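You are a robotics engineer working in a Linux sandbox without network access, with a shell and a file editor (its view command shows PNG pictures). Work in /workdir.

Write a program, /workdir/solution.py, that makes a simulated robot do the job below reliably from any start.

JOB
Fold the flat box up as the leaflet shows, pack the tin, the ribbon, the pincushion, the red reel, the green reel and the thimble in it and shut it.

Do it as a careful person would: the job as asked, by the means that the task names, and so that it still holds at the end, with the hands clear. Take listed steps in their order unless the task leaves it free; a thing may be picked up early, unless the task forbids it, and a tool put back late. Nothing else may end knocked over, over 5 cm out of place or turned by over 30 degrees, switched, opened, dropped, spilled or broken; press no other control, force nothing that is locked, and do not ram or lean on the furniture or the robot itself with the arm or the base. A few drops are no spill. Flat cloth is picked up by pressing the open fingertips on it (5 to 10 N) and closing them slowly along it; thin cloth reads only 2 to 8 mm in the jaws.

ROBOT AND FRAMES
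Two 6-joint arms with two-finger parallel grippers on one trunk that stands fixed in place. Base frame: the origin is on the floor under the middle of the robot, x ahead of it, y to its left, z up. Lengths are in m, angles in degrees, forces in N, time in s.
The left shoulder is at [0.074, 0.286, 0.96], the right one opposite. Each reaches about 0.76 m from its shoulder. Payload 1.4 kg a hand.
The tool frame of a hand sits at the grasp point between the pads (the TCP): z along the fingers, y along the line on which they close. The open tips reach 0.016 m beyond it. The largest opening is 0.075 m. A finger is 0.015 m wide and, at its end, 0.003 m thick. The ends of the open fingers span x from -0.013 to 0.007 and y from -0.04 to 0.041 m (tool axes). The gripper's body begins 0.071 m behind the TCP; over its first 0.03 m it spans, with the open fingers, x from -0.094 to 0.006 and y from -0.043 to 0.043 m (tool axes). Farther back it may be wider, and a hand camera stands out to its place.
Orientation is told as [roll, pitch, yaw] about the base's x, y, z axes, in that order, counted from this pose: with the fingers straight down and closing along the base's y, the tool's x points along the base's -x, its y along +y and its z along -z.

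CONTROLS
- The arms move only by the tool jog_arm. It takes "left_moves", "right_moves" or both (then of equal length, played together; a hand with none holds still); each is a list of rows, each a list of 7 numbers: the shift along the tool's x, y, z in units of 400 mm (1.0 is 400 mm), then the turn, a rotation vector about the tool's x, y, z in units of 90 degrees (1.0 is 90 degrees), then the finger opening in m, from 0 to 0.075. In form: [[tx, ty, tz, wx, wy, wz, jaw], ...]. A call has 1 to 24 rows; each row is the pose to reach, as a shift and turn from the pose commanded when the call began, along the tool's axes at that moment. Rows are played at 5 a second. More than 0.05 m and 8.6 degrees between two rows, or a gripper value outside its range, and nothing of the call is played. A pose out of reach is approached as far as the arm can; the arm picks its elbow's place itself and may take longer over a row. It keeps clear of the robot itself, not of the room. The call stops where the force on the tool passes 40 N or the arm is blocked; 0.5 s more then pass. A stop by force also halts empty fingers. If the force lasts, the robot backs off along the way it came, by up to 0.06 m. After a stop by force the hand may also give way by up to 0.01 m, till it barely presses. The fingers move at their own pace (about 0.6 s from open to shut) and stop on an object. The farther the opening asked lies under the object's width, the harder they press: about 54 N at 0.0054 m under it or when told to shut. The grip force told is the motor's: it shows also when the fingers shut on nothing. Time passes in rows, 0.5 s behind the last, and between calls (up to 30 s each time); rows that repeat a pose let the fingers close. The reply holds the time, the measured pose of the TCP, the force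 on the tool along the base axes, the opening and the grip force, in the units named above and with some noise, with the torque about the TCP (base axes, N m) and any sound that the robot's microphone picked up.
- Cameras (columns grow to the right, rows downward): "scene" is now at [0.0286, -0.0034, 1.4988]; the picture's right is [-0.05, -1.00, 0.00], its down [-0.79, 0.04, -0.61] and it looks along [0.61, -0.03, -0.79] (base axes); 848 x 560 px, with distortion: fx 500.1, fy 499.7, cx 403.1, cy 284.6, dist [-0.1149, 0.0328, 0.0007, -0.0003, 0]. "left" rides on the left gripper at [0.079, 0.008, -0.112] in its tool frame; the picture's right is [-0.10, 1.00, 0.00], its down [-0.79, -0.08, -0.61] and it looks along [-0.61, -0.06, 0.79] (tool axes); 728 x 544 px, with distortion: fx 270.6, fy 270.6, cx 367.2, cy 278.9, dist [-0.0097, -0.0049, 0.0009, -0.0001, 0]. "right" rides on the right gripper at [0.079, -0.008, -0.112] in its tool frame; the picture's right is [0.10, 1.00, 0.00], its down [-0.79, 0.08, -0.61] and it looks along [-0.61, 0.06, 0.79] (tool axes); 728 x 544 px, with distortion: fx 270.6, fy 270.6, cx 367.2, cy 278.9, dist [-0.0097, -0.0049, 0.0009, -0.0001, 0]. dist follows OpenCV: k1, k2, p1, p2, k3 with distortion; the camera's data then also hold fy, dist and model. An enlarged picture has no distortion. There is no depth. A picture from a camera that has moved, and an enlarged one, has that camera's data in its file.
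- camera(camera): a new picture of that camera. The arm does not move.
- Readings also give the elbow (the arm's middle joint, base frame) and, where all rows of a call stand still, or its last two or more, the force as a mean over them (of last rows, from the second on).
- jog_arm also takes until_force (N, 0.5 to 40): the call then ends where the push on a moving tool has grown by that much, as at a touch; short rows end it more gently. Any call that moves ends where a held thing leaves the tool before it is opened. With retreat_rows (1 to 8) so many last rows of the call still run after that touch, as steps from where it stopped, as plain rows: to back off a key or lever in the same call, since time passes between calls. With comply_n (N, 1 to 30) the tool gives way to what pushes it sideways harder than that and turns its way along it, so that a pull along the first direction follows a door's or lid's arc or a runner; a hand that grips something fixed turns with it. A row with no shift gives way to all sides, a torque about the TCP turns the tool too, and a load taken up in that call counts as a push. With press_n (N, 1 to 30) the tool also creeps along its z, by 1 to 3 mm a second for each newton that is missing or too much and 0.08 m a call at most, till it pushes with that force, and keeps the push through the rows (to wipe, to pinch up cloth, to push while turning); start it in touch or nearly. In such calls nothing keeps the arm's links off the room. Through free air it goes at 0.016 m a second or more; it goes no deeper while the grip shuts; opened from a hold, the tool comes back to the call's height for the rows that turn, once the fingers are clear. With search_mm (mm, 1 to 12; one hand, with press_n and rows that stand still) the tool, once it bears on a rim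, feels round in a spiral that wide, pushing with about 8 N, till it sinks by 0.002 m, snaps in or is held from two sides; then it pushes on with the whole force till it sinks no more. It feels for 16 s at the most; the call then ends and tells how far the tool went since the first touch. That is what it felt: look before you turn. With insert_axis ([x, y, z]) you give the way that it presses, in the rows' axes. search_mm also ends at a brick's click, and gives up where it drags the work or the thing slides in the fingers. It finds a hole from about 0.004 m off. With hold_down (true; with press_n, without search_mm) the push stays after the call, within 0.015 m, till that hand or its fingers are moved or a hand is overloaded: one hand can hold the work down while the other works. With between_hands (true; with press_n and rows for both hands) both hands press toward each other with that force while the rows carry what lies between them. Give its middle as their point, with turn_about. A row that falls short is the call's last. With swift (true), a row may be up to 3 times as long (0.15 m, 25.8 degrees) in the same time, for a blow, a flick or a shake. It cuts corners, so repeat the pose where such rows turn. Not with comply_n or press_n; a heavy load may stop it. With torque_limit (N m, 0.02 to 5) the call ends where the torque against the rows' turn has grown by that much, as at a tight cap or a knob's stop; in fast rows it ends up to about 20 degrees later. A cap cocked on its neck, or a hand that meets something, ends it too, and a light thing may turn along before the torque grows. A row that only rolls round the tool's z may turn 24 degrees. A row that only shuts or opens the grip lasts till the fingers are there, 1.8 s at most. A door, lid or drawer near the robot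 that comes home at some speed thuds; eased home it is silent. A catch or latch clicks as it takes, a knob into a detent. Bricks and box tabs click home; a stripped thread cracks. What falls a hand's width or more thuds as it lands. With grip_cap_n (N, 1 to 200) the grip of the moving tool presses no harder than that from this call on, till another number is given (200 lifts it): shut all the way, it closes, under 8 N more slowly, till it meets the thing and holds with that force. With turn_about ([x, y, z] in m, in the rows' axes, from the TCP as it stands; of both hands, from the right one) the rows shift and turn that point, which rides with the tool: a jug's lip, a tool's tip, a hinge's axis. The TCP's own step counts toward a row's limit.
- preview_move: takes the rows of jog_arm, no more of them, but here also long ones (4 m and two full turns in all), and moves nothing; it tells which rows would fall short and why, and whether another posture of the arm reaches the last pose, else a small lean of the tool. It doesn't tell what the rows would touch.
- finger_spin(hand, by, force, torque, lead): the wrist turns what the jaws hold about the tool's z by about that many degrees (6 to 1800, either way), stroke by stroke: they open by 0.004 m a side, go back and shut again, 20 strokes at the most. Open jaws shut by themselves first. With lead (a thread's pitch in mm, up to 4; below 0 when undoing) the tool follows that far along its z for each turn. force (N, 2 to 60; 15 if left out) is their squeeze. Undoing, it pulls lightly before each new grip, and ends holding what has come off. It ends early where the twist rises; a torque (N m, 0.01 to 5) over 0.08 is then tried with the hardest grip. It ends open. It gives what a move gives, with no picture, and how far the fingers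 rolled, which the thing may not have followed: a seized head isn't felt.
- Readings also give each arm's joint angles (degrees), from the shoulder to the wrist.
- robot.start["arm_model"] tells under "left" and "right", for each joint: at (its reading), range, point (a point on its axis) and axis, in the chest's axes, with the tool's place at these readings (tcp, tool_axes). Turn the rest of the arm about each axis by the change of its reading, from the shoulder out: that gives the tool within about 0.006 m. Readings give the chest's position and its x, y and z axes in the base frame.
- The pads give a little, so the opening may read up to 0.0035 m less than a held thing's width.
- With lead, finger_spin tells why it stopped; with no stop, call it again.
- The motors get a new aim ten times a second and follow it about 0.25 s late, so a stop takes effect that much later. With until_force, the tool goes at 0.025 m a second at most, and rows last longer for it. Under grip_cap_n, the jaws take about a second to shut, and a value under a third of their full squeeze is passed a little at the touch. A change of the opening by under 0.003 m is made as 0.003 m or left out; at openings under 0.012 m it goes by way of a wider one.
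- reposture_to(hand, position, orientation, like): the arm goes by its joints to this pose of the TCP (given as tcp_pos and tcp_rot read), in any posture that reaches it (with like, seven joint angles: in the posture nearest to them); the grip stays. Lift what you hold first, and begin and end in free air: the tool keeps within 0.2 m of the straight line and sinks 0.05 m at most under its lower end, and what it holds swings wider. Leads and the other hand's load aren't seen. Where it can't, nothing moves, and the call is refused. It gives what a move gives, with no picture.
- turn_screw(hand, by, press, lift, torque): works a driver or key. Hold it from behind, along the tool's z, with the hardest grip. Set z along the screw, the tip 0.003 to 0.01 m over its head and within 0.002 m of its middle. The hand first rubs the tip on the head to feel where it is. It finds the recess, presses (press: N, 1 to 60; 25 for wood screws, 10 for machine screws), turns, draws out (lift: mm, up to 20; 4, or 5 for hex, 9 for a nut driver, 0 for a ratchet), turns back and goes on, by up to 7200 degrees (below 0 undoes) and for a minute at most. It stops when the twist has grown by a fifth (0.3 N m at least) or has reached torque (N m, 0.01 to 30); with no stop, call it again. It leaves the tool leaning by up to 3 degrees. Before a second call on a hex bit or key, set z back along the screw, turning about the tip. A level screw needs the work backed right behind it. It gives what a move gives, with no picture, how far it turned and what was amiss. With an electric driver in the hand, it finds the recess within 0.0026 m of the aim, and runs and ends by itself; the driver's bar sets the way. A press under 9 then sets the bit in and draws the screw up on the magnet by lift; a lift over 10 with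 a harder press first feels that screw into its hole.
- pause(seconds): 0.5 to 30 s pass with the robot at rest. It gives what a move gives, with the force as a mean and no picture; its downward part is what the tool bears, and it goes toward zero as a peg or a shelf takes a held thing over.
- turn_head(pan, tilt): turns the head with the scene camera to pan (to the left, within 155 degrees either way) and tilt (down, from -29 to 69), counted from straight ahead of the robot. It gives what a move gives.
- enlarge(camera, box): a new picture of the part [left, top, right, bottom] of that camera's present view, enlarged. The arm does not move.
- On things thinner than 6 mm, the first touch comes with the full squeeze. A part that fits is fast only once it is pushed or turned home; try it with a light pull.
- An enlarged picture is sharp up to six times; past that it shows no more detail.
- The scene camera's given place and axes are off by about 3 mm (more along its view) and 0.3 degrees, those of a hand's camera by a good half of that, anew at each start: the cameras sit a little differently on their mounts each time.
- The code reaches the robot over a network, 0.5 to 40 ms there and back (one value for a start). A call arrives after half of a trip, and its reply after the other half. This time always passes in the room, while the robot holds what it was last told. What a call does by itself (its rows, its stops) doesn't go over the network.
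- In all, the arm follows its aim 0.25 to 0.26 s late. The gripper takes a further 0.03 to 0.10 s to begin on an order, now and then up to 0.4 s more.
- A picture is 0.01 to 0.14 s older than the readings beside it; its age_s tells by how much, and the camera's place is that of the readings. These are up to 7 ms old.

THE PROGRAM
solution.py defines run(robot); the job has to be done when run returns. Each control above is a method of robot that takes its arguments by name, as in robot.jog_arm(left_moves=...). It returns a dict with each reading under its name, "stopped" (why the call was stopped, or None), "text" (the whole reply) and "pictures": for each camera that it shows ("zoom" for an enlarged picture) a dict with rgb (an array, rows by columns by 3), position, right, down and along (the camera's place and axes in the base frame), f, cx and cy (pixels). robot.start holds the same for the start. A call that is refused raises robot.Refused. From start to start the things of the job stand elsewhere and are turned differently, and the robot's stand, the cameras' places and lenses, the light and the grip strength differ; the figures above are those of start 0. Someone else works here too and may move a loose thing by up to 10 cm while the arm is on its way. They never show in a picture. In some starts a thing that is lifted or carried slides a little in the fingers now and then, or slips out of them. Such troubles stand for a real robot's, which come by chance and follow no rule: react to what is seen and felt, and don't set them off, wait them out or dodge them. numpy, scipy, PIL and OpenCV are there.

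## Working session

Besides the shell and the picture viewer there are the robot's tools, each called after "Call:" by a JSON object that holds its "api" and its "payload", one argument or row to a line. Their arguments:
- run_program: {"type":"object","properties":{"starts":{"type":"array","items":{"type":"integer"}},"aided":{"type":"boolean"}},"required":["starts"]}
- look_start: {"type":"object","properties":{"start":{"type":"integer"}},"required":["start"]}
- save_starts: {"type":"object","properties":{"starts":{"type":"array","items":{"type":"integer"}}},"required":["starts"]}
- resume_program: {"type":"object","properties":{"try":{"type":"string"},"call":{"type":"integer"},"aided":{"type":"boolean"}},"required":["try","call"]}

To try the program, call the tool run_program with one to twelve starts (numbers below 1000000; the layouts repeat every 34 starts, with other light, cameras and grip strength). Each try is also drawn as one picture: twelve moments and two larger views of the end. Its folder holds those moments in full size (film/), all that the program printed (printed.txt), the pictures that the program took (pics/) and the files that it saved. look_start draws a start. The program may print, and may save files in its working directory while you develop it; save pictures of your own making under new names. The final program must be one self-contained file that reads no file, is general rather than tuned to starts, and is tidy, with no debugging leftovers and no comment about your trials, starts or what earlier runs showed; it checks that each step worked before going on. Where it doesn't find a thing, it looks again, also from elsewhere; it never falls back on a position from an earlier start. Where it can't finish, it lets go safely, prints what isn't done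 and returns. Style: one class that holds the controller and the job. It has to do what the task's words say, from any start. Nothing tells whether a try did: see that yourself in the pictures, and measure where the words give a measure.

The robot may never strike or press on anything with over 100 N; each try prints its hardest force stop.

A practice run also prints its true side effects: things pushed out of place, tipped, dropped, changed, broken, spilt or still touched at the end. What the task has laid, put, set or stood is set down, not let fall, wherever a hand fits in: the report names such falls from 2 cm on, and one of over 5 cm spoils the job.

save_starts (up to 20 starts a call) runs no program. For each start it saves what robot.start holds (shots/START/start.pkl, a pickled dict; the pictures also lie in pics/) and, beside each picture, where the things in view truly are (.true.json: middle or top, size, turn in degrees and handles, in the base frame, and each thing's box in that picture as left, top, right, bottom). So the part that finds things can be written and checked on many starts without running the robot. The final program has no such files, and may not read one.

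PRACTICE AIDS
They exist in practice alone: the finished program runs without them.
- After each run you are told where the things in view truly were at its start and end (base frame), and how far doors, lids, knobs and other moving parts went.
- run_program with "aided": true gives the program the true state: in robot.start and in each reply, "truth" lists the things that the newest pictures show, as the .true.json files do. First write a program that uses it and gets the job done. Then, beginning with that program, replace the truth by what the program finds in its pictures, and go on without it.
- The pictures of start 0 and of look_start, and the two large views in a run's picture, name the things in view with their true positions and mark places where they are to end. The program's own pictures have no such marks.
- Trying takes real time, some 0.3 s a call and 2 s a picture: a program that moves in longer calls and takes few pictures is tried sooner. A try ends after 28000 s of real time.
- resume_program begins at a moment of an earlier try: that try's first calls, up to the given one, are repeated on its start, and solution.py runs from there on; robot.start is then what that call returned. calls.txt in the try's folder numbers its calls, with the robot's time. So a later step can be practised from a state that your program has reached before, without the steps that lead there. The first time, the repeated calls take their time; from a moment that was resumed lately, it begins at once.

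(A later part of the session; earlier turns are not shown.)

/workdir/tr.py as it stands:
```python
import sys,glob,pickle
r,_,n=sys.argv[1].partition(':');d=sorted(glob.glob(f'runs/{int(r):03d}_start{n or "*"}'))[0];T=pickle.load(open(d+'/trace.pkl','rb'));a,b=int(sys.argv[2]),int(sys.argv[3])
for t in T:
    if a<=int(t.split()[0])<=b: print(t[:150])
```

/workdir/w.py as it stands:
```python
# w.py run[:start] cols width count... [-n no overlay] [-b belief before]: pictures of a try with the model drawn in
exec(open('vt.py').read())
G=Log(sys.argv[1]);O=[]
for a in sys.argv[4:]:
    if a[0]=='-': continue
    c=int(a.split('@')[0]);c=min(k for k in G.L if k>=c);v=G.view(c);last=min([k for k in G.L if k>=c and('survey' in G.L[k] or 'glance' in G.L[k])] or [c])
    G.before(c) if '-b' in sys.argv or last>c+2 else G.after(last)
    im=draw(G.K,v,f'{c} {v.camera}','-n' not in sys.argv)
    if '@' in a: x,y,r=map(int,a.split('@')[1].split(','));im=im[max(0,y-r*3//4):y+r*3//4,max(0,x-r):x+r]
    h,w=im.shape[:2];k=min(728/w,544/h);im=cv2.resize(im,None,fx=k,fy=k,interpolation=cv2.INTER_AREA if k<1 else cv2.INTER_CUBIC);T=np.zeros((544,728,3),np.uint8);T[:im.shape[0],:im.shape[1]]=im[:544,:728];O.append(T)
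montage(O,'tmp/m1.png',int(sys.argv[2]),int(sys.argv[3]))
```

Call:
{"api": "run_program", "payload": {
  "starts": [73,83,70,74,75,76],
  "aided": true
}}

```text
start 73: the program ran to its end; ended at 638 s after 637 calls; force stops 0; side effects: none; picture: runs/070_start73/film.png
truly, at the start (base frame, m): flat box middle [0.407, 0.174, 0.741], turned -27.0 degrees; tin middle [0.518, -0.027, 0.75], turned 178.0 degrees; flat box inside top [0.408, 0.176, 0.743], turned -27.0 degrees; ribbon middle [0.457, -0.161, 0.75], turned -120.0 degrees; pincushion middle [0.581, -0.177, 0.754], turned -148.0 degrees; red reel middle [0.406, -0.065, 0.755], turned -112.0 degrees; green reel middle [0.248, -0.098, 0.755], turned 84.0 degrees; thimble middle [0.252, -0.012, 0.751], turned 19.0 degrees; flat box left front ear middle [0.264, 0.144, 0.741], turned to -0.0 degrees (shut 90.0, open 0.0); flat box left side middle [0.307, 0.226, 0.741], turned to -0.0 degrees (shut 90.0, open 0.0); flat box front wall middle [0.364, 0.091, 0.741], turned to -0.0 degrees (shut 90.0, open 0.0); flat box wall top middle [0.35, 0.065, 0.741], turned to -0.0 degrees (shut 90.0, open 0.0); flat box inner wall middle [0.337, 0.039, 0.741], turned to -0.0 degrees (shut 90.0, open 0.0); flat box left back ear middle [0.349, 0.308, 0.741], turned to 0.0 degrees (shut 90.0, open 0.0); flat box back wall middle [0.45, 0.257, 0.741], turned to -0.0 degrees (shut 90.0, open 0.0); flat box right front ear middle [0.465, 0.04, 0.741], turned to -0.0 degrees (shut 90.0, open 0.0)
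truly, at the end (base frame, m): tin middle [0.572, -0.085, 0.75], turned 178.0 degrees; ribbon middle [0.456, -0.162, 0.75], turned -121.0 degrees; pincushion middle [0.581, -0.177, 0.754], turned -148.0 degrees; red reel middle [0.391, -0.074, 0.755], turned -118.0 degrees; green reel middle [0.248, -0.098, 0.755], turned 84.0 degrees; thimble middle [0.312, -0.066, 0.751], turned -4.0 degrees; leaflet middle [0.732, 0.103, 0.873], turned -97.0 degrees
truly, parts that move: flat box left front ear turns from 90 (shut) to 0 (open) degrees: -0 at the start, -47.3 to 155.6 on the way, 89.3 at the end; flat box left side turns from 90 (shut) to 0 (open) degrees: -0 at the start, -0 to 151.5 on the way, 89.3 at the end; flat box front wall turns from 90 (shut) to 0 (open) degrees: -0 at the start, -4.5 to 90.5 on the way, 68.1 at the end; flat box wall top turns from 90 (shut) to 0 (open) degrees: -0 at the start, -0.1 to 98.2 on the way, 53.5 at the end; flat box inner wall turns from 90 (shut) to 0 (open) degrees: -0 at the start, -0 to 110.5 on the way, 62.3 at the end; flat box left back ear turns from 90 (shut) to 0 (open) degrees: 0 at the start, -47.2 to 159.2 on the way, 90.7 at the end; flat box back wall turns from 90 (shut) to 0 (open) degrees: -0 at the start, -0.7 to 12.8 on the way, 1.1 at the end; flat box right front ear turns from 90 (shut) to 0 (open) degrees: -0 at the start, -19.5 to 147.7 on the way, 87.9 at the end
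front FAILED folding the front wall could not be checked mr1 | 5 troubles, 637 calls 765 s

start 83: the program ran to its end; ended at 1784 s after 1793 calls; force stops 0; side effects: none; picture: runs/070_start83/film.png
truly, at the start (base frame, m): flat box middle [0.41, 0.162, 0.741], turned 17.0 degrees; tin middle [0.518, -0.154, 0.75], turned -128.0 degrees; flat box inside top [0.409, 0.163, 0.743], turned 17.0 degrees; ribbon middle [0.695, -0.011, 0.75], turned 114.0 degrees; pincushion middle [0.496, -0.076, 0.754], turned 88.0 degrees; red reel middle [0.392, -0.116, 0.755], turned -73.0 degrees; green reel middle [0.59, 0.017, 0.755], turned -95.0 degrees; thimble middle [0.413, -0.196, 0.751], turned 78.0 degrees; flat box left side middle [0.301, 0.129, 0.741], turned to -0.0 degrees (shut 90.0, open 0.0); flat box left front ear middle [0.328, 0.04, 0.741], turned to -0.0 degrees (shut 90.0, open 0.0); flat box left back ear middle [0.275, 0.218, 0.741], turned to 0.0 degrees (shut 90.0, open 0.0); flat box front wall middle [0.437, 0.072, 0.741], turned to -0.0 degrees (shut 90.0, open 0.0); flat box wall top middle [0.445, 0.044, 0.741], turned to -0.0 degrees (shut 90.0, open 0.0); flat box inner wall middle [0.454, 0.015, 0.741], turned to -0.0 degrees (shut 90.0, open 0.0); flat box back wall middle [0.383, 0.251, 0.741], turned to -0.0 degrees (shut 90.0, open 0.0); flat box left lid wing middle [0.259, 0.309, 0.741], turned to 0.0 degrees (shut 90.0, open 0.0)
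truly, at the end (base frame, m): flat box middle [0.386, 0.068, 0.741], turned -1.0 degrees; tin middle [0.324, 0.067, 0.753], turned -63.0 degrees; flat box inside top [0.386, 0.07, 0.743], turned -1.0 degrees; ribbon middle [0.384, 0.05, 0.753], turned 110.0 degrees; pincushion middle [0.432, 0.063, 0.757], turned 135.0 degrees; red reel middle [0.333, 0.028, 0.758], turned 9.0 degrees; green reel middle [0.438, 0.025, 0.758], turned -45.0 degrees; thimble middle [0.383, 0.094, 0.754], turned 64.0 degrees; flat box wall top middle [0.384, 0.004, 0.795], turned to 87.5 degrees (shut 90.0, open 0.0); flat box front wall middle [0.384, 0.001, 0.768], turned to 89.5 degrees (shut 90.0, open 0.0); flat box inner wall middle [0.384, 0.008, 0.769], turned to 91.7 degrees (shut 90.0, open 0.0); flat box left front ear middle [0.327, 0.006, 0.768], turned to 89.6 degrees (shut 90.0, open 0.0); flat box lid flap middle [0.388, 0.159, 0.881], turned to 65.2 degrees (shut 90.0, open 0.0); flat box lid middle [0.389, 0.183, 0.812], turned to 84.1 degrees (shut 90.0, open 0.0); flat box left lid wing middle [0.309, 0.165, 0.814], turned to 97.6 degrees (shut 90.0, open 0.0); flat box right side middle [0.473, 0.066, 0.768], turned to 89.1 degrees (shut 90.0, open 0.0)
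truly, parts that move: flat box left side turns from 90 (shut) to 0 (open) degrees: -0 at the start, -0 to 149.5 on the way, 89.1 at the end; flat box left front ear turns from 90 (shut) to 0 (open) degrees: -0 at the start, -31.1 to 154.9 on the way, 89.6 at the end; flat box left back ear turns from 90 (shut) to 0 (open) degrees: 0 at the start, -39.8 to 158.1 on the way, 132.5 at the end; flat box front wall turns from 90 (shut) to 0 (open) degrees: -0 at the start, -4.1 to 90.5 on the way, 89.5 at the end; flat box wall top turns from 90 (shut) to 0 (open) degrees: -0 at the start, -0.9 to 97.6 on the way, 87.5 at the end; flat box inner wall turns from 90 (shut) to 0 (open) degrees: -0 at the start, -1.1 to 107.9 on the way, 91.7 at the end; flat box back wall turns from 90 (shut) to 0 (open) degrees: -0 at the start, -1.3 to 30.6 on the way, -0 at the end; flat box left lid wing turns from 90 (shut) to 0 (open) degrees: 0 at the start, 0 to 165.3 on the way, 97.6 at the end
shut FAILED shutting the lid did not work nw2 fla2 ?lid ?lid,bac ?lid,bac ?lid,fw,bac rib1 ?lid,fw,bac rib2 ?lid,fw,bac rib3 ?lid,fw,bac ?lid,fw,bac ?lid,fw,bac ?lid,fw,bac ?lid,fw,bac ?fla,lid,nw,top lid1 ?fla,top lid2 ?fla,nw,top ?fla,nw,top lid3 ?fla,nw,top ?fla,lid,top | 2 troubles, 1793 calls 2143 s

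start 70: the program ran to its end; ended at 1509 s after 1449 calls; force stops 0; side effects: none; picture: runs/070_start70/film.png
truly, at the start (base frame, m): flat box middle [0.399, 0.187, 0.741], turned -29.0 degrees; tin middle [0.414, -0.072, 0.75], turned 104.0 degrees; flat box inside top [0.4, 0.189, 0.743], turned -29.0 degrees; ribbon middle [0.737, -0.075, 0.75], turned -150.0 degrees; pincushion middle [0.649, -0.081, 0.754], turned -31.0 degrees; red reel middle [0.637, 0.019, 0.755], turned 2.0 degrees; green reel middle [0.612, -0.161, 0.755], turned -144.0 degrees; thimble middle [0.365, -0.172, 0.751], turned -52.0 degrees; flat box left front ear middle [0.256, 0.16, 0.741], turned to -0.0 degrees (shut 90.0, open 0.0); flat box front wall middle [0.354, 0.105, 0.741], turned to -0.0 degrees (shut 90.0, open 0.0); flat box wall top middle [0.34, 0.079, 0.741], turned to -0.0 degrees (shut 90.0, open 0.0); flat box left side middle [0.3, 0.241, 0.741], turned to -0.0 degrees (shut 90.0, open 0.0); flat box inner wall middle [0.326, 0.053, 0.741], turned to -0.0 degrees (shut 90.0, open 0.0); flat box left back ear middle [0.345, 0.323, 0.741], turned to 0.0 degrees (shut 90.0, open 0.0); flat box right front ear middle [0.454, 0.052, 0.741], turned to -0.0 degrees (shut 90.0, open 0.0); flat box back wall middle [0.444, 0.269, 0.741], turned to -0.0 degrees (shut 90.0, open 0.0)
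truly, at the end (base frame, m): flat box middle [0.392, 0.096, 0.741], turned -1.0 degrees; flat box inside top [0.392, 0.098, 0.743], turned -1.0 degrees; flat box back wall middle [0.392, 0.164, 0.768], turned to 87.8 degrees (shut 90.0, open 0.0); flat box left lid wing middle [0.313, 0.102, 0.772], turned to 99.2 degrees (shut 90.0, open 0.0); flat box lid middle [0.392, 0.103, 0.791], turned to 95.2 degrees (shut 90.0, open 0.0); flat box left side middle [0.305, 0.097, 0.768], turned to 89.8 degrees (shut 90.0, open 0.0)
truly, parts that move: flat box left front ear turns from 90 (shut) to 0 (open) degrees: -0 at the start, -31.5 to 155.8 on the way, 89.6 at the end; flat box front wall turns from 90 (shut) to 0 (open) degrees: -0 at the start, -4.9 to 90.5 on the way, 89.5 at the end; flat box wall top turns from 90 (shut) to 0 (open) degrees: -0 at the start, -0.1 to 97.3 on the way, 86.6 at the end; flat box left side turns from 90 (shut) to 0 (open) degrees: -0 at the start, -0 to 147.7 on the way, 89.8 at the end; flat box inner wall turns from 90 (shut) to 0 (open) degrees: -0 at the start, -0 to 107.8 on the way, 92.6 at the end; flat box left back ear turns from 90 (shut) to 0 (open) degrees: 0 at the start, -31.5 to 157.7 on the way, 89.5 at the end; flat box right front ear turns from 90 (shut) to 0 (open) degrees: -0 at the start, -23.8 to 146.7 on the way, 89.6 at the end; flat box back wall turns from 90 (shut) to 0 (open) degrees: -0 at the start, -0.8 to 90.5 on the way, 87.8 at the end
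end done rib1 rib2 | 1 troubles, 1449 calls 1724 s

start 74: the program ran to its end; ended at 1377 s after 1359 calls; force stops 0; side effects: none; picture: runs/070_start74/film.png
truly, at the start (base frame, m): flat box middle [0.442, 0.18, 0.741], turned -13.0 degrees; tin middle [0.577, -0.158, 0.75], turned 173.0 degrees; flat box inside top [0.442, 0.182, 0.743], turned -13.0 degrees; ribbon middle [0.447, -0.14, 0.75], turned -118.0 degrees; pincushion middle [0.3, -0.059, 0.754], turned -66.0 degrees; red reel middle [0.365, -0.13, 0.755], turned 62.0 degrees; green reel middle [0.68, -0.159, 0.755], turned 116.0 degrees; thimble middle [0.326, -0.195, 0.751], turned 103.0 degrees; flat box left front ear middle [0.311, 0.115, 0.741], turned to -0.0 degrees (shut 90.0, open 0.0); flat box left side middle [0.332, 0.205, 0.741], turned to -0.0 degrees (shut 90.0, open 0.0); flat box front wall middle [0.421, 0.089, 0.741], turned to -0.0 degrees (shut 90.0, open 0.0); flat box wall top middle [0.415, 0.06, 0.741], turned to -0.0 degrees (shut 90.0, open 0.0); flat box inner wall middle [0.408, 0.031, 0.741], turned to -0.0 degrees (shut 90.0, open 0.0); flat box left back ear middle [0.352, 0.295, 0.741], turned to 0.0 degrees (shut 90.0, open 0.0); flat box back wall middle [0.463, 0.271, 0.741], turned to -0.0 degrees (shut 90.0, open 0.0); flat box right front ear middle [0.532, 0.065, 0.741], turned to -0.0 degrees (shut 90.0, open 0.0)
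truly, at the end (base frame, m): flat box middle [0.39, 0.098, 0.741], turned 0.0 degrees; flat box inside top [0.39, 0.1, 0.743], turned 0.0 degrees; flat box back wall middle [0.39, 0.166, 0.768], turned to 87.9 degrees (shut 90.0, open 0.0); flat box left lid wing middle [0.311, 0.103, 0.772], turned to 97.5 degrees (shut 90.0, open 0.0); flat box lid middle [0.39, 0.105, 0.791], turned to 95.1 degrees (shut 90.0, open 0.0); flat box left side middle [0.304, 0.098, 0.768], turned to 89.8 degrees (shut 90.0, open 0.0)
truly, parts that move: flat box left front ear turns from 90 (shut) to 0 (open) degrees: -0 at the start, -29.8 to 156 on the way, 89.6 at the end; flat box left side turns from 90 (shut) to 0 (open) degrees: -0 at the start, -0 to 147.4 on the way, 89.8 at the end; flat box front wall turns from 90 (shut) to 0 (open) degrees: -0 at the start, -4.4 to 90.5 on the way, 89.5 at the end; flat box wall top turns from 90 (shut) to 0 (open) degrees: -0 at the start, -0.1 to 97.4 on the way, 87 at the end; flat box inner wall turns from 90 (shut) to 0 (open) degrees: -0 at the start, -0 to 106.2 on the way, 92.2 at the end; flat box left back ear turns from 90 (shut) to 0 (open) degrees: 0 at the start, -29.8 to 158 on the way, 89.7 at the end; flat box back wall turns from 90 (shut) to 0 (open) degrees: -0 at the start, -0.8 to 90.5 on the way, 87.9 at the end; flat box right front ear turns from 90 (shut) to 0 (open) degrees: -0 at the start, -8.7 to 149.7 on the way, 89.6 at the end
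end done rr1 gr1 thi1 ?top | 3 troubles, 1359 calls 1594 s

start 75: the program ran to its end; ended at 1741 s after 1802 calls; force stops 0; side effects: none; picture: runs/070_start75/film.png
truly, at the start (base frame, m): flat box middle [0.314, 0.131, 0.741], turned -22.0 degrees; tin middle [0.335, -0.104, 0.75], turned -23.0 degrees; flat box inside top [0.315, 0.132, 0.743], turned -22.0 degrees; ribbon middle [0.5, 0.076, 0.75], turned 69.0 degrees; pincushion middle [0.638, -0.16, 0.754], turned -111.0 degrees; red reel middle [0.424, -0.147, 0.755], turned 27.0 degrees; green reel middle [0.557, -0.013, 0.755], turned 91.0 degrees; thimble middle [0.514, -0.105, 0.751], turned -39.0 degrees; flat box right front ear middle [0.384, 0.002, 0.741], turned to -0.0 degrees (shut 90.0, open 0.0); flat box front wall middle [0.279, 0.044, 0.741], turned to -0.0 degrees (shut 90.0, open 0.0); flat box inner wall middle [0.256, -0.011, 0.741], turned to -0.0 degrees (shut 90.0, open 0.0); flat box back wall middle [0.349, 0.217, 0.741], turned to -0.0 degrees (shut 90.0, open 0.0); flat box wall top middle [0.268, 0.016, 0.741], turned to -0.0 degrees (shut 90.0, open 0.0); flat box right side middle [0.419, 0.088, 0.741], turned to -0.0 degrees (shut 90.0, open 0.0); flat box left side middle [0.209, 0.173, 0.741], turned to -0.0 degrees (shut 90.0, open 0.0); flat box left front ear middle [0.174, 0.087, 0.741], turned to -0.0 degrees (shut 90.0, open 0.0)
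truly, at the end (base frame, m): flat box middle [0.401, 0.097, 0.741], turned 3.0 degrees; tin middle [0.338, 0.128, 0.753], turned 31.0 degrees; flat box inside top [0.401, 0.099, 0.743], turned 3.0 degrees; ribbon middle [0.38, 0.07, 0.753], turned 118.0 degrees; pincushion middle [0.433, 0.132, 0.757], turned -36.0 degrees; red reel middle [0.335, 0.088, 0.758], turned 91.0 degrees; green reel middle [0.443, 0.09, 0.758], turned 148.0 degrees; thimble middle [0.38, 0.15, 0.754], turned -57.0 degrees; flat box wall top middle [0.404, 0.034, 0.794], turned to 93.8 degrees (shut 90.0, open 0.0); flat box front wall middle [0.404, 0.03, 0.768], turned to 89.5 degrees (shut 90.0, open 0.0); flat box lid middle [0.396, 0.193, 0.844], turned to 43.2 degrees (shut 90.0, open 0.0); flat box lid flap middle [0.397, 0.167, 0.911], turned to 72.1 degrees (shut 90.0, open 0.0); flat box inner wall middle [0.404, 0.037, 0.768], turned to 85.4 degrees (shut 90.0, open 0.0); flat box left front ear middle [0.347, 0.031, 0.768], turned to 89.6 degrees (shut 90.0, open 0.0); flat box left lid wing middle [0.317, 0.169, 0.846], turned to 97.1 degrees (shut 90.0, open 0.0); flat box right lid wing middle [0.477, 0.177, 0.846], turned to 94.4 degrees (shut 90.0, open 0.0)
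truly, parts that move: flat box right front ear turns from 90 (shut) to 0 (open) degrees: -0 at the start, -5.9 to 153.9 on the way, 89.6 at the end; flat box front wall turns from 90 (shut) to 0 (open) degrees: -0 at the start, -3.3 to 90.5 on the way, 89.5 at the end; flat box inner wall turns from 90 (shut) to 0 (open) degrees: -0 at the start, -0.6 to 108.7 on the way, 85.4 at the end; flat box back wall turns from 90 (shut) to 0 (open) degrees: -0 at the start, -0.7 to 90.5 on the way, 86.3 at the end; flat box wall top turns from 90 (shut) to 0 (open) degrees: -0 at the start, -0.4 to 97.5 on the way, 93.8 at the end; flat box right side turns from 90 (shut) to 0 (open) degrees: -0 at the start, -0 to 143 on the way, 89.8 at the end; flat box left side turns from 90 (shut) to 0 (open) degrees: -0 at the start, -0 to 153.9 on the way, 89.8 at the end; flat box left front ear turns from 90 (shut) to 0 (open) degrees: -0 at the start, -55.3 to 155.3 on the way, 89.6 at the end
shut FAILED shutting the lid did not work mr1 fw1 ?top lid1 ?top lid2 ?top lid3 ?top | 0 troubles, 1802 calls 2125 s

start 76: the program ran to its end; ended at 1645 s after 1657 calls; force stops 0; side effects: none; picture: runs/070_start76/film.png
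truly, at the start (base frame, m): flat box middle [0.423, 0.067, 0.741], turned 0.0 degrees; tin middle [0.371, -0.24, 0.75], turned -156.0 degrees; flat box inside top [0.423, 0.069, 0.743], turned 0.0 degrees; ribbon middle [0.275, -0.219, 0.75], turned 103.0 degrees; pincushion middle [0.476, -0.302, 0.754], turned 110.0 degrees; red reel middle [0.57, -0.18, 0.755], turned 156.0 degrees; green reel middle [0.472, -0.18, 0.755], turned 93.0 degrees; thimble middle [0.299, -0.292, 0.751], turned 72.0 degrees; flat box left front ear middle [0.31, -0.026, 0.741], turned to -0.0 degrees (shut 90.0, open 0.0); flat box left side middle [0.31, 0.067, 0.741], turned to -0.0 degrees (shut 90.0, open 0.0); flat box front wall middle [0.423, -0.026, 0.741], turned to -0.0 degrees (shut 90.0, open 0.0); flat box wall top middle [0.424, -0.056, 0.741], turned to -0.0 degrees (shut 90.0, open 0.0); flat box left back ear middle [0.309, 0.159, 0.741], turned to 0.0 degrees (shut 90.0, open 0.0); flat box inner wall middle [0.424, -0.085, 0.741], turned to -0.0 degrees (shut 90.0, open 0.0); flat box back wall middle [0.422, 0.161, 0.741], turned to -0.0 degrees (shut 90.0, open 0.0); flat box left lid wing middle [0.32, 0.251, 0.741], turned to 0.0 degrees (shut 90.0, open 0.0)
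truly, at the end (base frame, m): flat box middle [0.389, 0.019, 0.741], turned 4.0 degrees; tin middle [0.343, 0.047, 0.753], turned -75.0 degrees; flat box inside top [0.389, 0.021, 0.743], turned 4.0 degrees; ribbon middle [0.387, 0.002, 0.753], turned 135.0 degrees; pincushion middle [0.427, 0.052, 0.757], turned -154.0 degrees; red reel middle [0.338, 0.001, 0.758], turned -122.0 degrees; green reel middle [0.437, -0.003, 0.758], turned 166.0 degrees; thimble middle [0.382, 0.057, 0.754], turned 30.0 degrees; flat box wall top middle [0.393, -0.045, 0.794], turned to 93.2 degrees (shut 90.0, open 0.0); flat box front wall middle [0.393, -0.048, 0.768], turned to 89.5 degrees (shut 90.0, open 0.0); flat box inner wall middle [0.393, -0.041, 0.768], turned to 86.0 degrees (shut 90.0, open 0.0); flat box lid flap middle [0.385, 0.075, 0.922], turned to 0.0 degrees (shut 90.0, open 0.0); flat box left side middle [0.302, 0.013, 0.768], turned to 89.6 degrees (shut 90.0, open 0.0); flat box left lid wing middle [0.305, 0.075, 0.839], turned to 94.7 degrees (shut 90.0, open 0.0); flat box right side middle [0.475, 0.024, 0.768], turned to 89.5 degrees (shut 90.0, open 0.0); flat box lid middle [0.384, 0.1, 0.842], turned to 55.6 degrees (shut 90.0, open 0.0)
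truly, parts that move: flat box left front ear turns from 90 (shut) to 0 (open) degrees: -0 at the start, -36.4 to 155.9 on the way, 89.6 at the end; flat box left side turns from 90 (shut) to 0 (open) degrees: -0 at the start, -0 to 149 on the way, 89.6 at the end; flat box front wall turns from 90 (shut) to 0 (open) degrees: -0 at the start, -4.9 to 90.5 on the way, 89.5 at the end; flat box wall top turns from 90 (shut) to 0 (open) degrees: -0 at the start, -0.1 to 96.6 on the way, 93.2 at the end; flat box left back ear turns from 90 (shut) to 0 (open) degrees: 0 at the start, -36.4 to 157.8 on the way, 90.8 at the end; flat box inner wall turns from 90 (shut) to 0 (open) degrees: -0 at the start, -0 to 107.4 on the way, 86 at the end; flat box back wall turns from 90 (shut) to 0 (open) degrees: -0 at the start, -0.9 to 90.5 on the way, 51.7 at the end; flat box left lid wing turns from 90 (shut) to 0 (open) degrees: 0 at the start, 0 to 163.5 on the way, 94.7 at the end
shut FAILED shutting the lid did not work nw2 ?fla lid1 ?fla lid2 ?fla ?fla lid3 ?fla ?fla,top | 0 troubles, 1657 calls 1998 s
```

```bash
cd /workdir; sed -n '/^# front/,$p' runs/070_start73/dev.txt | cut -c1-190 | head -24; echo ======; sed -n '/^# nw/,/^# pack/p' runs/070_start83/dev.txt | cut -c1-170 | grep -v " g [lr] "
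```

```text
# front 546 t556
 > folding the front wall 0 546
  551 g l [-0.1 -0.5 -0.1] off(-0,0,2 y0.2)
   574 up r(-43,-80,87.5) e(2,11,10) w44.8 f(-4,-5,0) fro=90 top=7 inn=6 box(-5,-0,3 y2 t1)
   579 over r(-44,-56,42.8) e(1,-5,-5) w64.4 f(-4,-4,6) fro=90 top=70 inn=20 box(-5,-0,1 y2 t0)
   596 down r(-40,-59,19.7) e(5,3,1) w50.4 f(4,10,-2) fro=87 top=90 inn=40 ffe=89 box(6,-15,6 y0 t2)
   601 squeezed r(-43,-64,16.2) e(2,-2,-3) w8.4 f(-1,-1,-0) top=70 inn=110 ffe=90 box(5,1,4 y-1 t0)
   heard thud, thud 611
!! folding the front wall: the box is not where it was
!! folding the front wall: the box is not in the picture
!! folding the front wall: the box is not in the picture
!! folding the front wall: the box is not in the picture
FAILED folding the front wall could not be checked
======
# nw 786 t760
 > folding the near wing 0 786
   817 tipped r(-35,-65,92.8) e(2,-2,1) w8.5 f(2,4,0) nw=46 box(-30,-0,65 y-0 t47)
  838 S (389,99,0.6) off(-3,1,2 y0.4) nw=24/23 c [0, 0, 0]
 > folding the near wing 1 838
 > placing the box 0 838
  860 S (398,100,0.4) off(-3,2,2 y-0.4) c [0, 0, 0]
   885 upright l(-62,201,35.7) e(-3,1,1) w44.5 f(-8,0,-1) nw=90 box(-2,1,2 y-0 t0)
   899 over l(-25,203,22.7) e(14,3,5) w30.1 f(-1,-0,0) nw=77 box(-2,1,2 y-0 t0)
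  914 S (397,101,0.5) off(-2,1,2 y-0.5) nw=59/59 c [0, 0, 0]
 > folding the near wing 2 914
   941 upright l(-40,200,43.4) e(19,0,9) w44.4 f(-5,0,2) nw=127 box(-2,0,2 y-0 t0)
   955 over l(-28,200,23.7) e(10,0,6) w29.8 f(-4,0,2) nw=164 box(-2,0,2 y-0 t0)
  970 S (397,102,0.4) off(-2,0,2 y-0.4) nw=99/98 c [0, 0, 0]
# flap 970 t934
 > folding the flap 0 970
   1003 lift l(-6,213,37.5) e(2,-25,8) w49.9 f(4,2,-1) fla=7 box(-3,-0,2 y-0 t0)
  1016 S (397,102,0.4) off(-2,-0,2 y-0.4) fla=7/7 c [0, 0, 0]
 > folding the flap 1 1016
   1049 lift l(14,231,39.8) e(2,-6,11) w50.3 f(4,5,-0) fla=70 box(-3,-1,2 y-0 t0)
  1062 S (397,102,0.4) off(-2,0,2 y-0.4) fla=34/34 c [0, 0, 0]
 > folding the flap 2 1062
   1091 upright l(9,222,27.7) e(1,1,-3) w43.9 f(5,5,-4) fla=87 box(-3,0,2 y-0 t0)
   1099 over l(9,217,24.5) e(1,4,-4) w30.4 f(1,6,1) fla=116 box(-3,0,2 y-0 t0)
  1112 S (397,101,0.3) off(-2,1,2 y-0.3) fla=65/65 c [0, 0, 0]
# back 1112 t1070
 > folding the back wall 0 1112
   1141 back r(-16,-71,15.9) e(-6,-8,-6) w8.5 f(0,0,15) lid=119 bac=31 top=87 box(-2,-6,1 y-0 t0)
  1158 S (401,107,0.6) off(-2,-4,2 y-0.6) top=81/86 bac=70/nan lid=1/69?? nw=104/98 c [14, 0, 0]
# pack 1158 t1134
```

```bash
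cd /workdir && for s in 75 76 70 74; do echo == $s; sed -n '/^# shut/,$p' runs/070_start$s/dev.txt | cut -c1-170 | head -19 | grep -v " g [lr] "; done
```

```text
== 75
# shut 1504 t1448
 > shutting the lid 0 1504
   1532 half r(11,-66,136.5) e(1,0,2) w0.0 f(-3,-1,0) lid=52 bac=90 ns=89 top=84 box(-1,-0,1 y-1 t0)
   1539 bent r(8,-59,82.9) e(-2,-1,-1) w0.0 f(0,-2,3) fla=94 lid=64 bac=90 top=84 box(-1,-0,1 y-1 t0)
   1542 in r(6,-61,59.8) e(-4,0,7) w0.0 f(-2,-4,6) fla=99 lid=68 bac=90 top=84 box(-1,-0,1 y-1 t0)
   1547 let go r(8,-106,101.0) e(-2,-1,-4) w0.0 f(-1,0,-3) fla=97 lid=69 bac=90 top=84 box(-1,-1,1 y-1 t0)
   1558 pressed r(8,-49,93.6) e(-2,-1,39) w0.0 f(-3,-13,22) fla=92 lid=74 bac=86 top=90 box(-1,-1,1 y0 t0)
  1571 S (400,37,17.1) off(-1,1,1 y-0.1) top=76/90?? bac=45/nan lid=40/40 fla=71/70 c [0, 0, 0]
 > shutting the lid 1 1571
 > placing the box 0 1571
  1601 S (396,98,-1.4) off(-1,0,1 y-0.6) top=77/89 c [0, 0, 0]
   1629 half r(9,-66,137.1) e(-1,1,2) w0.0 f(-5,-2,-0) lid=58 bac=88 top=89 box(-0,-2,1 y-1 t0)
   1636 bent r(10,-55,84.8) e(0,1,2) w0.0 f(0,-3,3) fla=91 lid=72 bac=86 top=89 box(-0,-2,1 y-1 t0)
   1639 in r(11,-55,56.2) e(1,4,4) w0.0 f(1,-2,2) fla=104 lid=73 bac=86 top=89 box(-0,-2,1 y-1 t0)
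   1644 let go r(12,-106,104.0) e(2,-1,-1) w0.0 f(-0,1,-2) lid=73 bac=86 top=89 box(-0,-4,1 y-1 t0)
   1651 pressed r(9,-48,96.9) e(-1,-0,42) w0.0 f(-2,-10,22) lid=74 bac=86 top=89 box(-0,-3,1 y-1 t0)
== 76
# shut 1353 t1337
 > shutting the lid 0 1353
   1381 half r(10,-68,136.4) e(-0,-2,0) w0.0 f(0,-1,1) lid=55 bac=90 ns=89 box(-0,-2,1 y-0 t0)
   1388 bent r(7,-62,80.7) e(-3,-4,-3) w0.0 f(1,-2,3) fla=88 lid=69 bac=89 box(-0,-3,1 y-0 t0)
   1391 in r(10,-67,58.8) e(-0,-6,6) w0.0 f(-0,-7,7) fla=93 lid=68 bac=90 ffe=91 box(-0,-3,1 y-0 t0)
   1396 let go r(7,-106,98.2) e(-3,-1,-7) w0.0 f(-1,1,-2) fla=50 lid=85 bac=88 box(-1,-3,1 y-0 t0)
   1403 pressed r(7,-51,56.3) e(-3,-3,1) w0.0 f(-1,-4,12) fla=-28 lid=92 bac=88 box(-1,-3,1 y-0 t0)
  1416 S (387,91,0.2) off(-0,2,1 y-0.2) top=81/86 bac=52/nan lid=50/54 fla=28/0?? c [0, 0, 0]
 > shutting the lid 1 1416
   1442 half r(11,-54,159.6) e(1,1,1) w0.0 f(-3,-2,-0) fla=0 lid=59 nbe=102 bac=63 fbe=102 top=90 box(2,-46,1 y1 t0)
   1449 bent r(8,-39,84.8) e(-2,16,2) w0.0 f(0,-1,1) fla=0 lid=60 nbe=99 bac=62 fbe=98 top=90 box(3,-69,1 y2 t0)
   1452 in r(8,-35,68.4) e(-2,23,16) w0.0 f(0,-0,2) fla=0 lid=60 nbe=97 bac=62 fbe=97 top=90 box(3,-77,1 y2 t0)
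   1457 let go r(10,-102,104.0) e(-0,3,-1) w0.0 f(-1,1,-2) fla=0 lid=62 bac=58 top=90 box(3,-77,1 y2 t0)
   1468 pressed r(-6,-69,20.6) e(-16,-21,-34) w0.0 f(-2,0,8) lid=61 bac=57 top=90 box(4,-77,1 y2 t0)
  1481 S (391,17,2.4) off(-0,-0,1 y-0.4) top=80/90 bac=52/nan lid=55/nan fla=33/0?? ffe=85/90 c [1, 0, 0]
 > shutting the lid 2 1481
 > placing the box 0 1481
== 70
# shut 1378 t1402
 > shutting the lid 0 1378
   1406 half r(11,-67,136.7) e(1,-0,2) w0.0 f(-4,-2,-0) nw=100 lid=52 ns=89 bac=90 top=87 box(-1,-3,1 y-0 t0)
   1413 bent r(10,-59,84.2) e(-0,-1,0) w0.0 f(1,-4,3) nw=100 fla=100 lid=62 bac=90 top=87 box(-1,-3,1 y-0 t0)
   1416 in r(9,-58,56.9) e(-1,3,4) w0.0 f(1,-2,3) fla=107 lid=73 bac=90 top=87 box(-1,-3,1 y-0 t0)
   1421 let go r(7,-104,102.0) e(-3,1,-3) w0.0 f(-1,1,-3) nw=100 fla=93 lid=83 ns=89 bac=87 top=87 box(-2,-4,1 y-1 t0)
   1426 pressed r(4,-55,50.5) e(-6,-7,-5) w0.0 f(-1,-2,11) fla=84 lid=95 bac=88 top=87 box(-2,-4,1 y-1 t0)
  1439 S (392,96,-0.6) off(-0,0,1 y-0.4) top=77/87 bac=88/nan lid=89/95 fla=78/84 c [0, 0, 0]
# end 1439 t1466
   1449 late r(-90,-496,159.1) e(-4,1,-1) w74.9 f(-0,-0,1) nw=99 lid=95 box(-0,0,1 y-0 t0)
== 74
# shut 1292 t1275
 > shutting the lid 0 1292
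   1316 half r(11,-66,137.1) e(1,1,2) w0.0 f(-5,-2,-0) nw=98 lid=52 bac=90 top=87 box(-0,-1,1 y-1 t0)
   1323 bent r(10,-58,84.6) e(-0,-0,1) w0.0 f(-0,-3,2) fla=95 lid=65 bac=90 top=87 box(-0,-1,1 y-1 t0)
   1326 in r(10,-59,58.6) e(-0,3,6) w0.0 f(0,-3,4) fla=96 lid=82 bac=87 top=87 box(-0,-1,1 y-1 t0)
   1331 let go r(10,-105,101.9) e(-0,0,-3) w0.0 f(-1,0,-3) nw=98 fla=93 lid=85 bac=87 top=87 box(-1,-1,1 y-1 t0)
   1336 pressed r(8,-53,52.1) e(-2,-5,-3) w0.0 f(-1,-1,10) fla=85 lid=95 bac=88 top=87 box(-1,-1,1 y-1 t0)
  1349 S (390,98,0.2) off(-0,0,1 y-0.2) top=74/87?? bac=88/88 lid=89/95 fla=77/85 c [0, 0, 0]
# end 1349 t1335
   1359 late r(-94,-496,160.2) e(-2,1,0) w74.5 f(0,1,1) nw=98 lid=95 box(-0,0,1 y-0 t0)
```

```bash
cd /workdir; grep -h "squeezed\| down r" runs/069*/dev.txt runs/070*/dev.txt | cut -c1-130; python3 tr.py 70:73 596 616 | cut -c1-110
```

```text
   630 down r(-39,-60,19.8) e(6,2,1) w49.0 f(4,8,-1) fro=88 top=96 inn=37 box(14,-11,14 y3 t7)
   635 squeezed r(-45,-62,17.3) e(-0,0,-2) w8.4 f(0,1,-0) box(11,2,14 y-1 t7)
   604 down r(-41,-61,20.0) e(4,1,1) w49.6 f(3,9,-3) inn=36 top=96 fro=88 ffe=90 box(-1,-15,5 y2 t1)
   609 squeezed r(-44,-64,18.0) e(1,-2,-1) w8.3 f(1,4,-1) ffe=90 box(-0,1,3 y0 t1)
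   688 squeezed r(-25,-60,21.1) e(-0,-0,-1) w8.5 f(-1,-3,3) top=75 box(-3,4,2 y-0 t0)
   618 down r(-40,-58,21.9) e(5,4,3) w48.8 f(4,10,-2) fro=88 top=97 inn=36 ffe=90 box(11,-11,14 y1 t5)
   623 squeezed r(-46,-64,17.2) e(-1,-2,-2) w8.4 f(-0,-1,0) ns=89 ffe=90 box(7,1,8 y0 t2)
   584 down r(-38,-56,22.5) e(7,6,3) w50.5 f(2,8,-2) fro=89 top=97 inn=34 box(5,-9,2 y2 t0)
   674 down r(-43,-55,16.2) e(2,7,-3) w51.2 f(4,6,-1) ns=85 fro=16 top=60 nfe=71 inn=17 box(-11,40,2 y0 t0)
   679 squeezed r(-37,-41,49.6) e(8,21,31) w4.0 f(-1,1,5) ns=51 fro=77 top=13 nfe=81 inn=-4 box(-6,39,2 y0 t0)
   846 down r(-37,-50,22.9) e(8,12,4) w50.4 f(4,8,-1) nbe=73 top=90 nfe=106 inn=10 box(-21,-31,2 y-8 t0)
   851 squeezed r(-46,-68,15.9) e(-1,-6,-3) w1.9 f(-2,-4,1) nbe=73 ns=88 fro=13 top=89 nfe=101 inn=10 box(-21,-21,2 y-10 t0)
   644 down r(-39,-59,21.3) e(6,3,2) w49.9 f(4,8,-2) fro=88 top=96 ffe=90 inn=37 box(12,-10,5 y4 t2)
   649 squeezed r(-45,-62,18.1) e(-0,-0,-1) w8.6 f(0,0,-1) ffe=90 box(11,2,9 y0 t4)
   596 down r(-40,-59,19.7) e(5,3,1) w50.4 f(4,10,-2) fro=87 top=90 inn=40 ffe=89 box(6,-15,6 y0 t2)
   601 squeezed r(-43,-64,16.2) e(2,-2,-3) w8.4 f(-1,-1,-0) top=70 inn=110 ffe=90 box(5,1,4 y-1 t0)
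   540 down r(-39,-59,21.6) e(6,3,3) w50.0 f(5,9,-1) fro=88 top=96 inn=34 ffe=90 box(12,-15,2 y0 t0)
   545 squeezed r(-42,-61,21.1) e(3,1,2) w8.5 f(2,5,-0) ffe=90 box(9,3,4 y-1 t1)
   731 down r(-39,-58,21.0) e(6,4,2) w48.8 f(3,8,-2) fro=88 top=96 inn=37 box(9,-11,8 y2 t2)
   736 squeezed r(-46,-66,15.6) e(-1,-4,-3) w8.4 f(3,4,-0) box(3,-2,4 y0 t1)
   809 squeezed r(-26,-60,20.4) e(-1,-0,-2) w8.6 f(-2,-3,2) box(-2,4,2 y0 t1)
   555 down r(-42,-62,17.8) e(3,-0,-1) w50.1 f(3,7,0) inn=35 fro=88 top=96 box(11,-17,6 y2 t3)
   560 squeezed r(-45,-65,15.6) e(0,-3,-3) w8.4 f(1,2,-0) box(8,-1,5 y0 t2)
   606 down r(-40,-56,21.3) e(5,6,2) w48.8 f(3,7,-2) fro=88 top=96 inn=37 box(9,-9,6 y1 t3)
   611 squeezed r(-46,-65,16.1) e(-1,-3,-3) w8.4 f(-1,1,-0) box(4,0,6 y-0 t2)
598 j r(-42,-63,16.7) e(3,-1,-2) w50.4 f(2,7,-2) q[ 64 74 36 57 116 63]
600 j r(-43,-64,16.2) e(2,-2,-3) w8.4 f(-1,-1,-0) q[ 64 74 36 57 116 63]
603 j r(-43,-64,16.2) e(2,-2,-3) w9.2 f(-1,-2,-1) q[ 64 74 36 57 116 63]
605 j r(-43,-64,16.5) e(2,-2,-2) w30.4 f(-0,-4,1) q[ 64 74 36 57 116 63]
607 j r(-44,-65,54.0) e(1,-3,-10) w30.4 f(-1,-2,-1) q[ 64 74 27 66 116 63]
609 j r(-71,-643,160.3) e(1,2,0) w30.0 f(3,-1,0) q[-23 -8 126 46 85 -22]
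611 j l(-3,-60,107.2) e(-3,-0,-3) w0.0 f(1,1,2) q[ 25 25 102 54 87 -64]
613 j l(-4,-60,78.2) e(-4,0,-7) w0.0 f(0,1,2) q[ 25 28 104 48 87 -64]
616 j l(2,-60,130.5) e(2,0,0) w0.0 f(-1,0,-2) q[ 24 24 98 58 87 -65]
```

```bash
cd /workdir && python3 w.py 70:73 3 560 596 601 614 -n; sed -n '/^# pack/,/^# shut/p' runs/070_start75/dev.txt | grep -o "in:.*\|^ > .*\|!!.*" | tr '\n' ' '; echo; for s in 76 70 74; do sed -n '/^# pack/,/^# shut/p' runs/070_start$s/dev.txt | grep -o "in:.*\|!!.*" | tr '\n' ' '; echo; done
```

```text
 > packing the tin 0 1248 in:tin[-42  22  12]  > packing the ribbon 0 1290 in:rib[ -2 -26  12]  > packing the pincushion 0 1332 in:pin[39 26 16]  > packing the red reel 0 1378 in:red[-52 -23  17]  > packing the green reel 0 1420 in:gre[ 46 -26  17]  > packing the thimble 0 1462 in:thi[-5 31 13] 
in:tin[-40  24  12] in:rib[  0 -22  12] in:pin[41 20 16] in:red[-47 -25  17] in:gre[ 47 -29  17] in:thi[-4 24 13] 
in:tin[-40  25  12] !! packing the ribbon: the arm was stopped: stopped in row 13 (right hand): the held thing left the tool; the commanded pose is now the measured one in:tin[-40  25  12] in:tin[-40  25  12] in:rib[  0 -31  12] in:pin[38 24 16] in:red[-49 -24  17] in:gre[ 46 -30  17] in:thi[-5 27 13] 
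in:tin[-43  26  12] in:rib[ -2 -21  12] in:pin[40 24 16] !! packing the red reel: the red reel has been moved in:pin[40 24 16] in:red[-47 -24  17] in:red[-47 -24  17] in:gre[ 48 -28  17] !! packing the thimble: the fingers hold 0 mm instead of the thimble !! letting go: the arm was stopped: right hand would fall short: row 3, 4 (row 3: the arm would meet the robot's body; short by 0.015 m and 0.0 degrees; no clear p in:gre[ 48 -28  17] in:thi[-7 25 13] 
```

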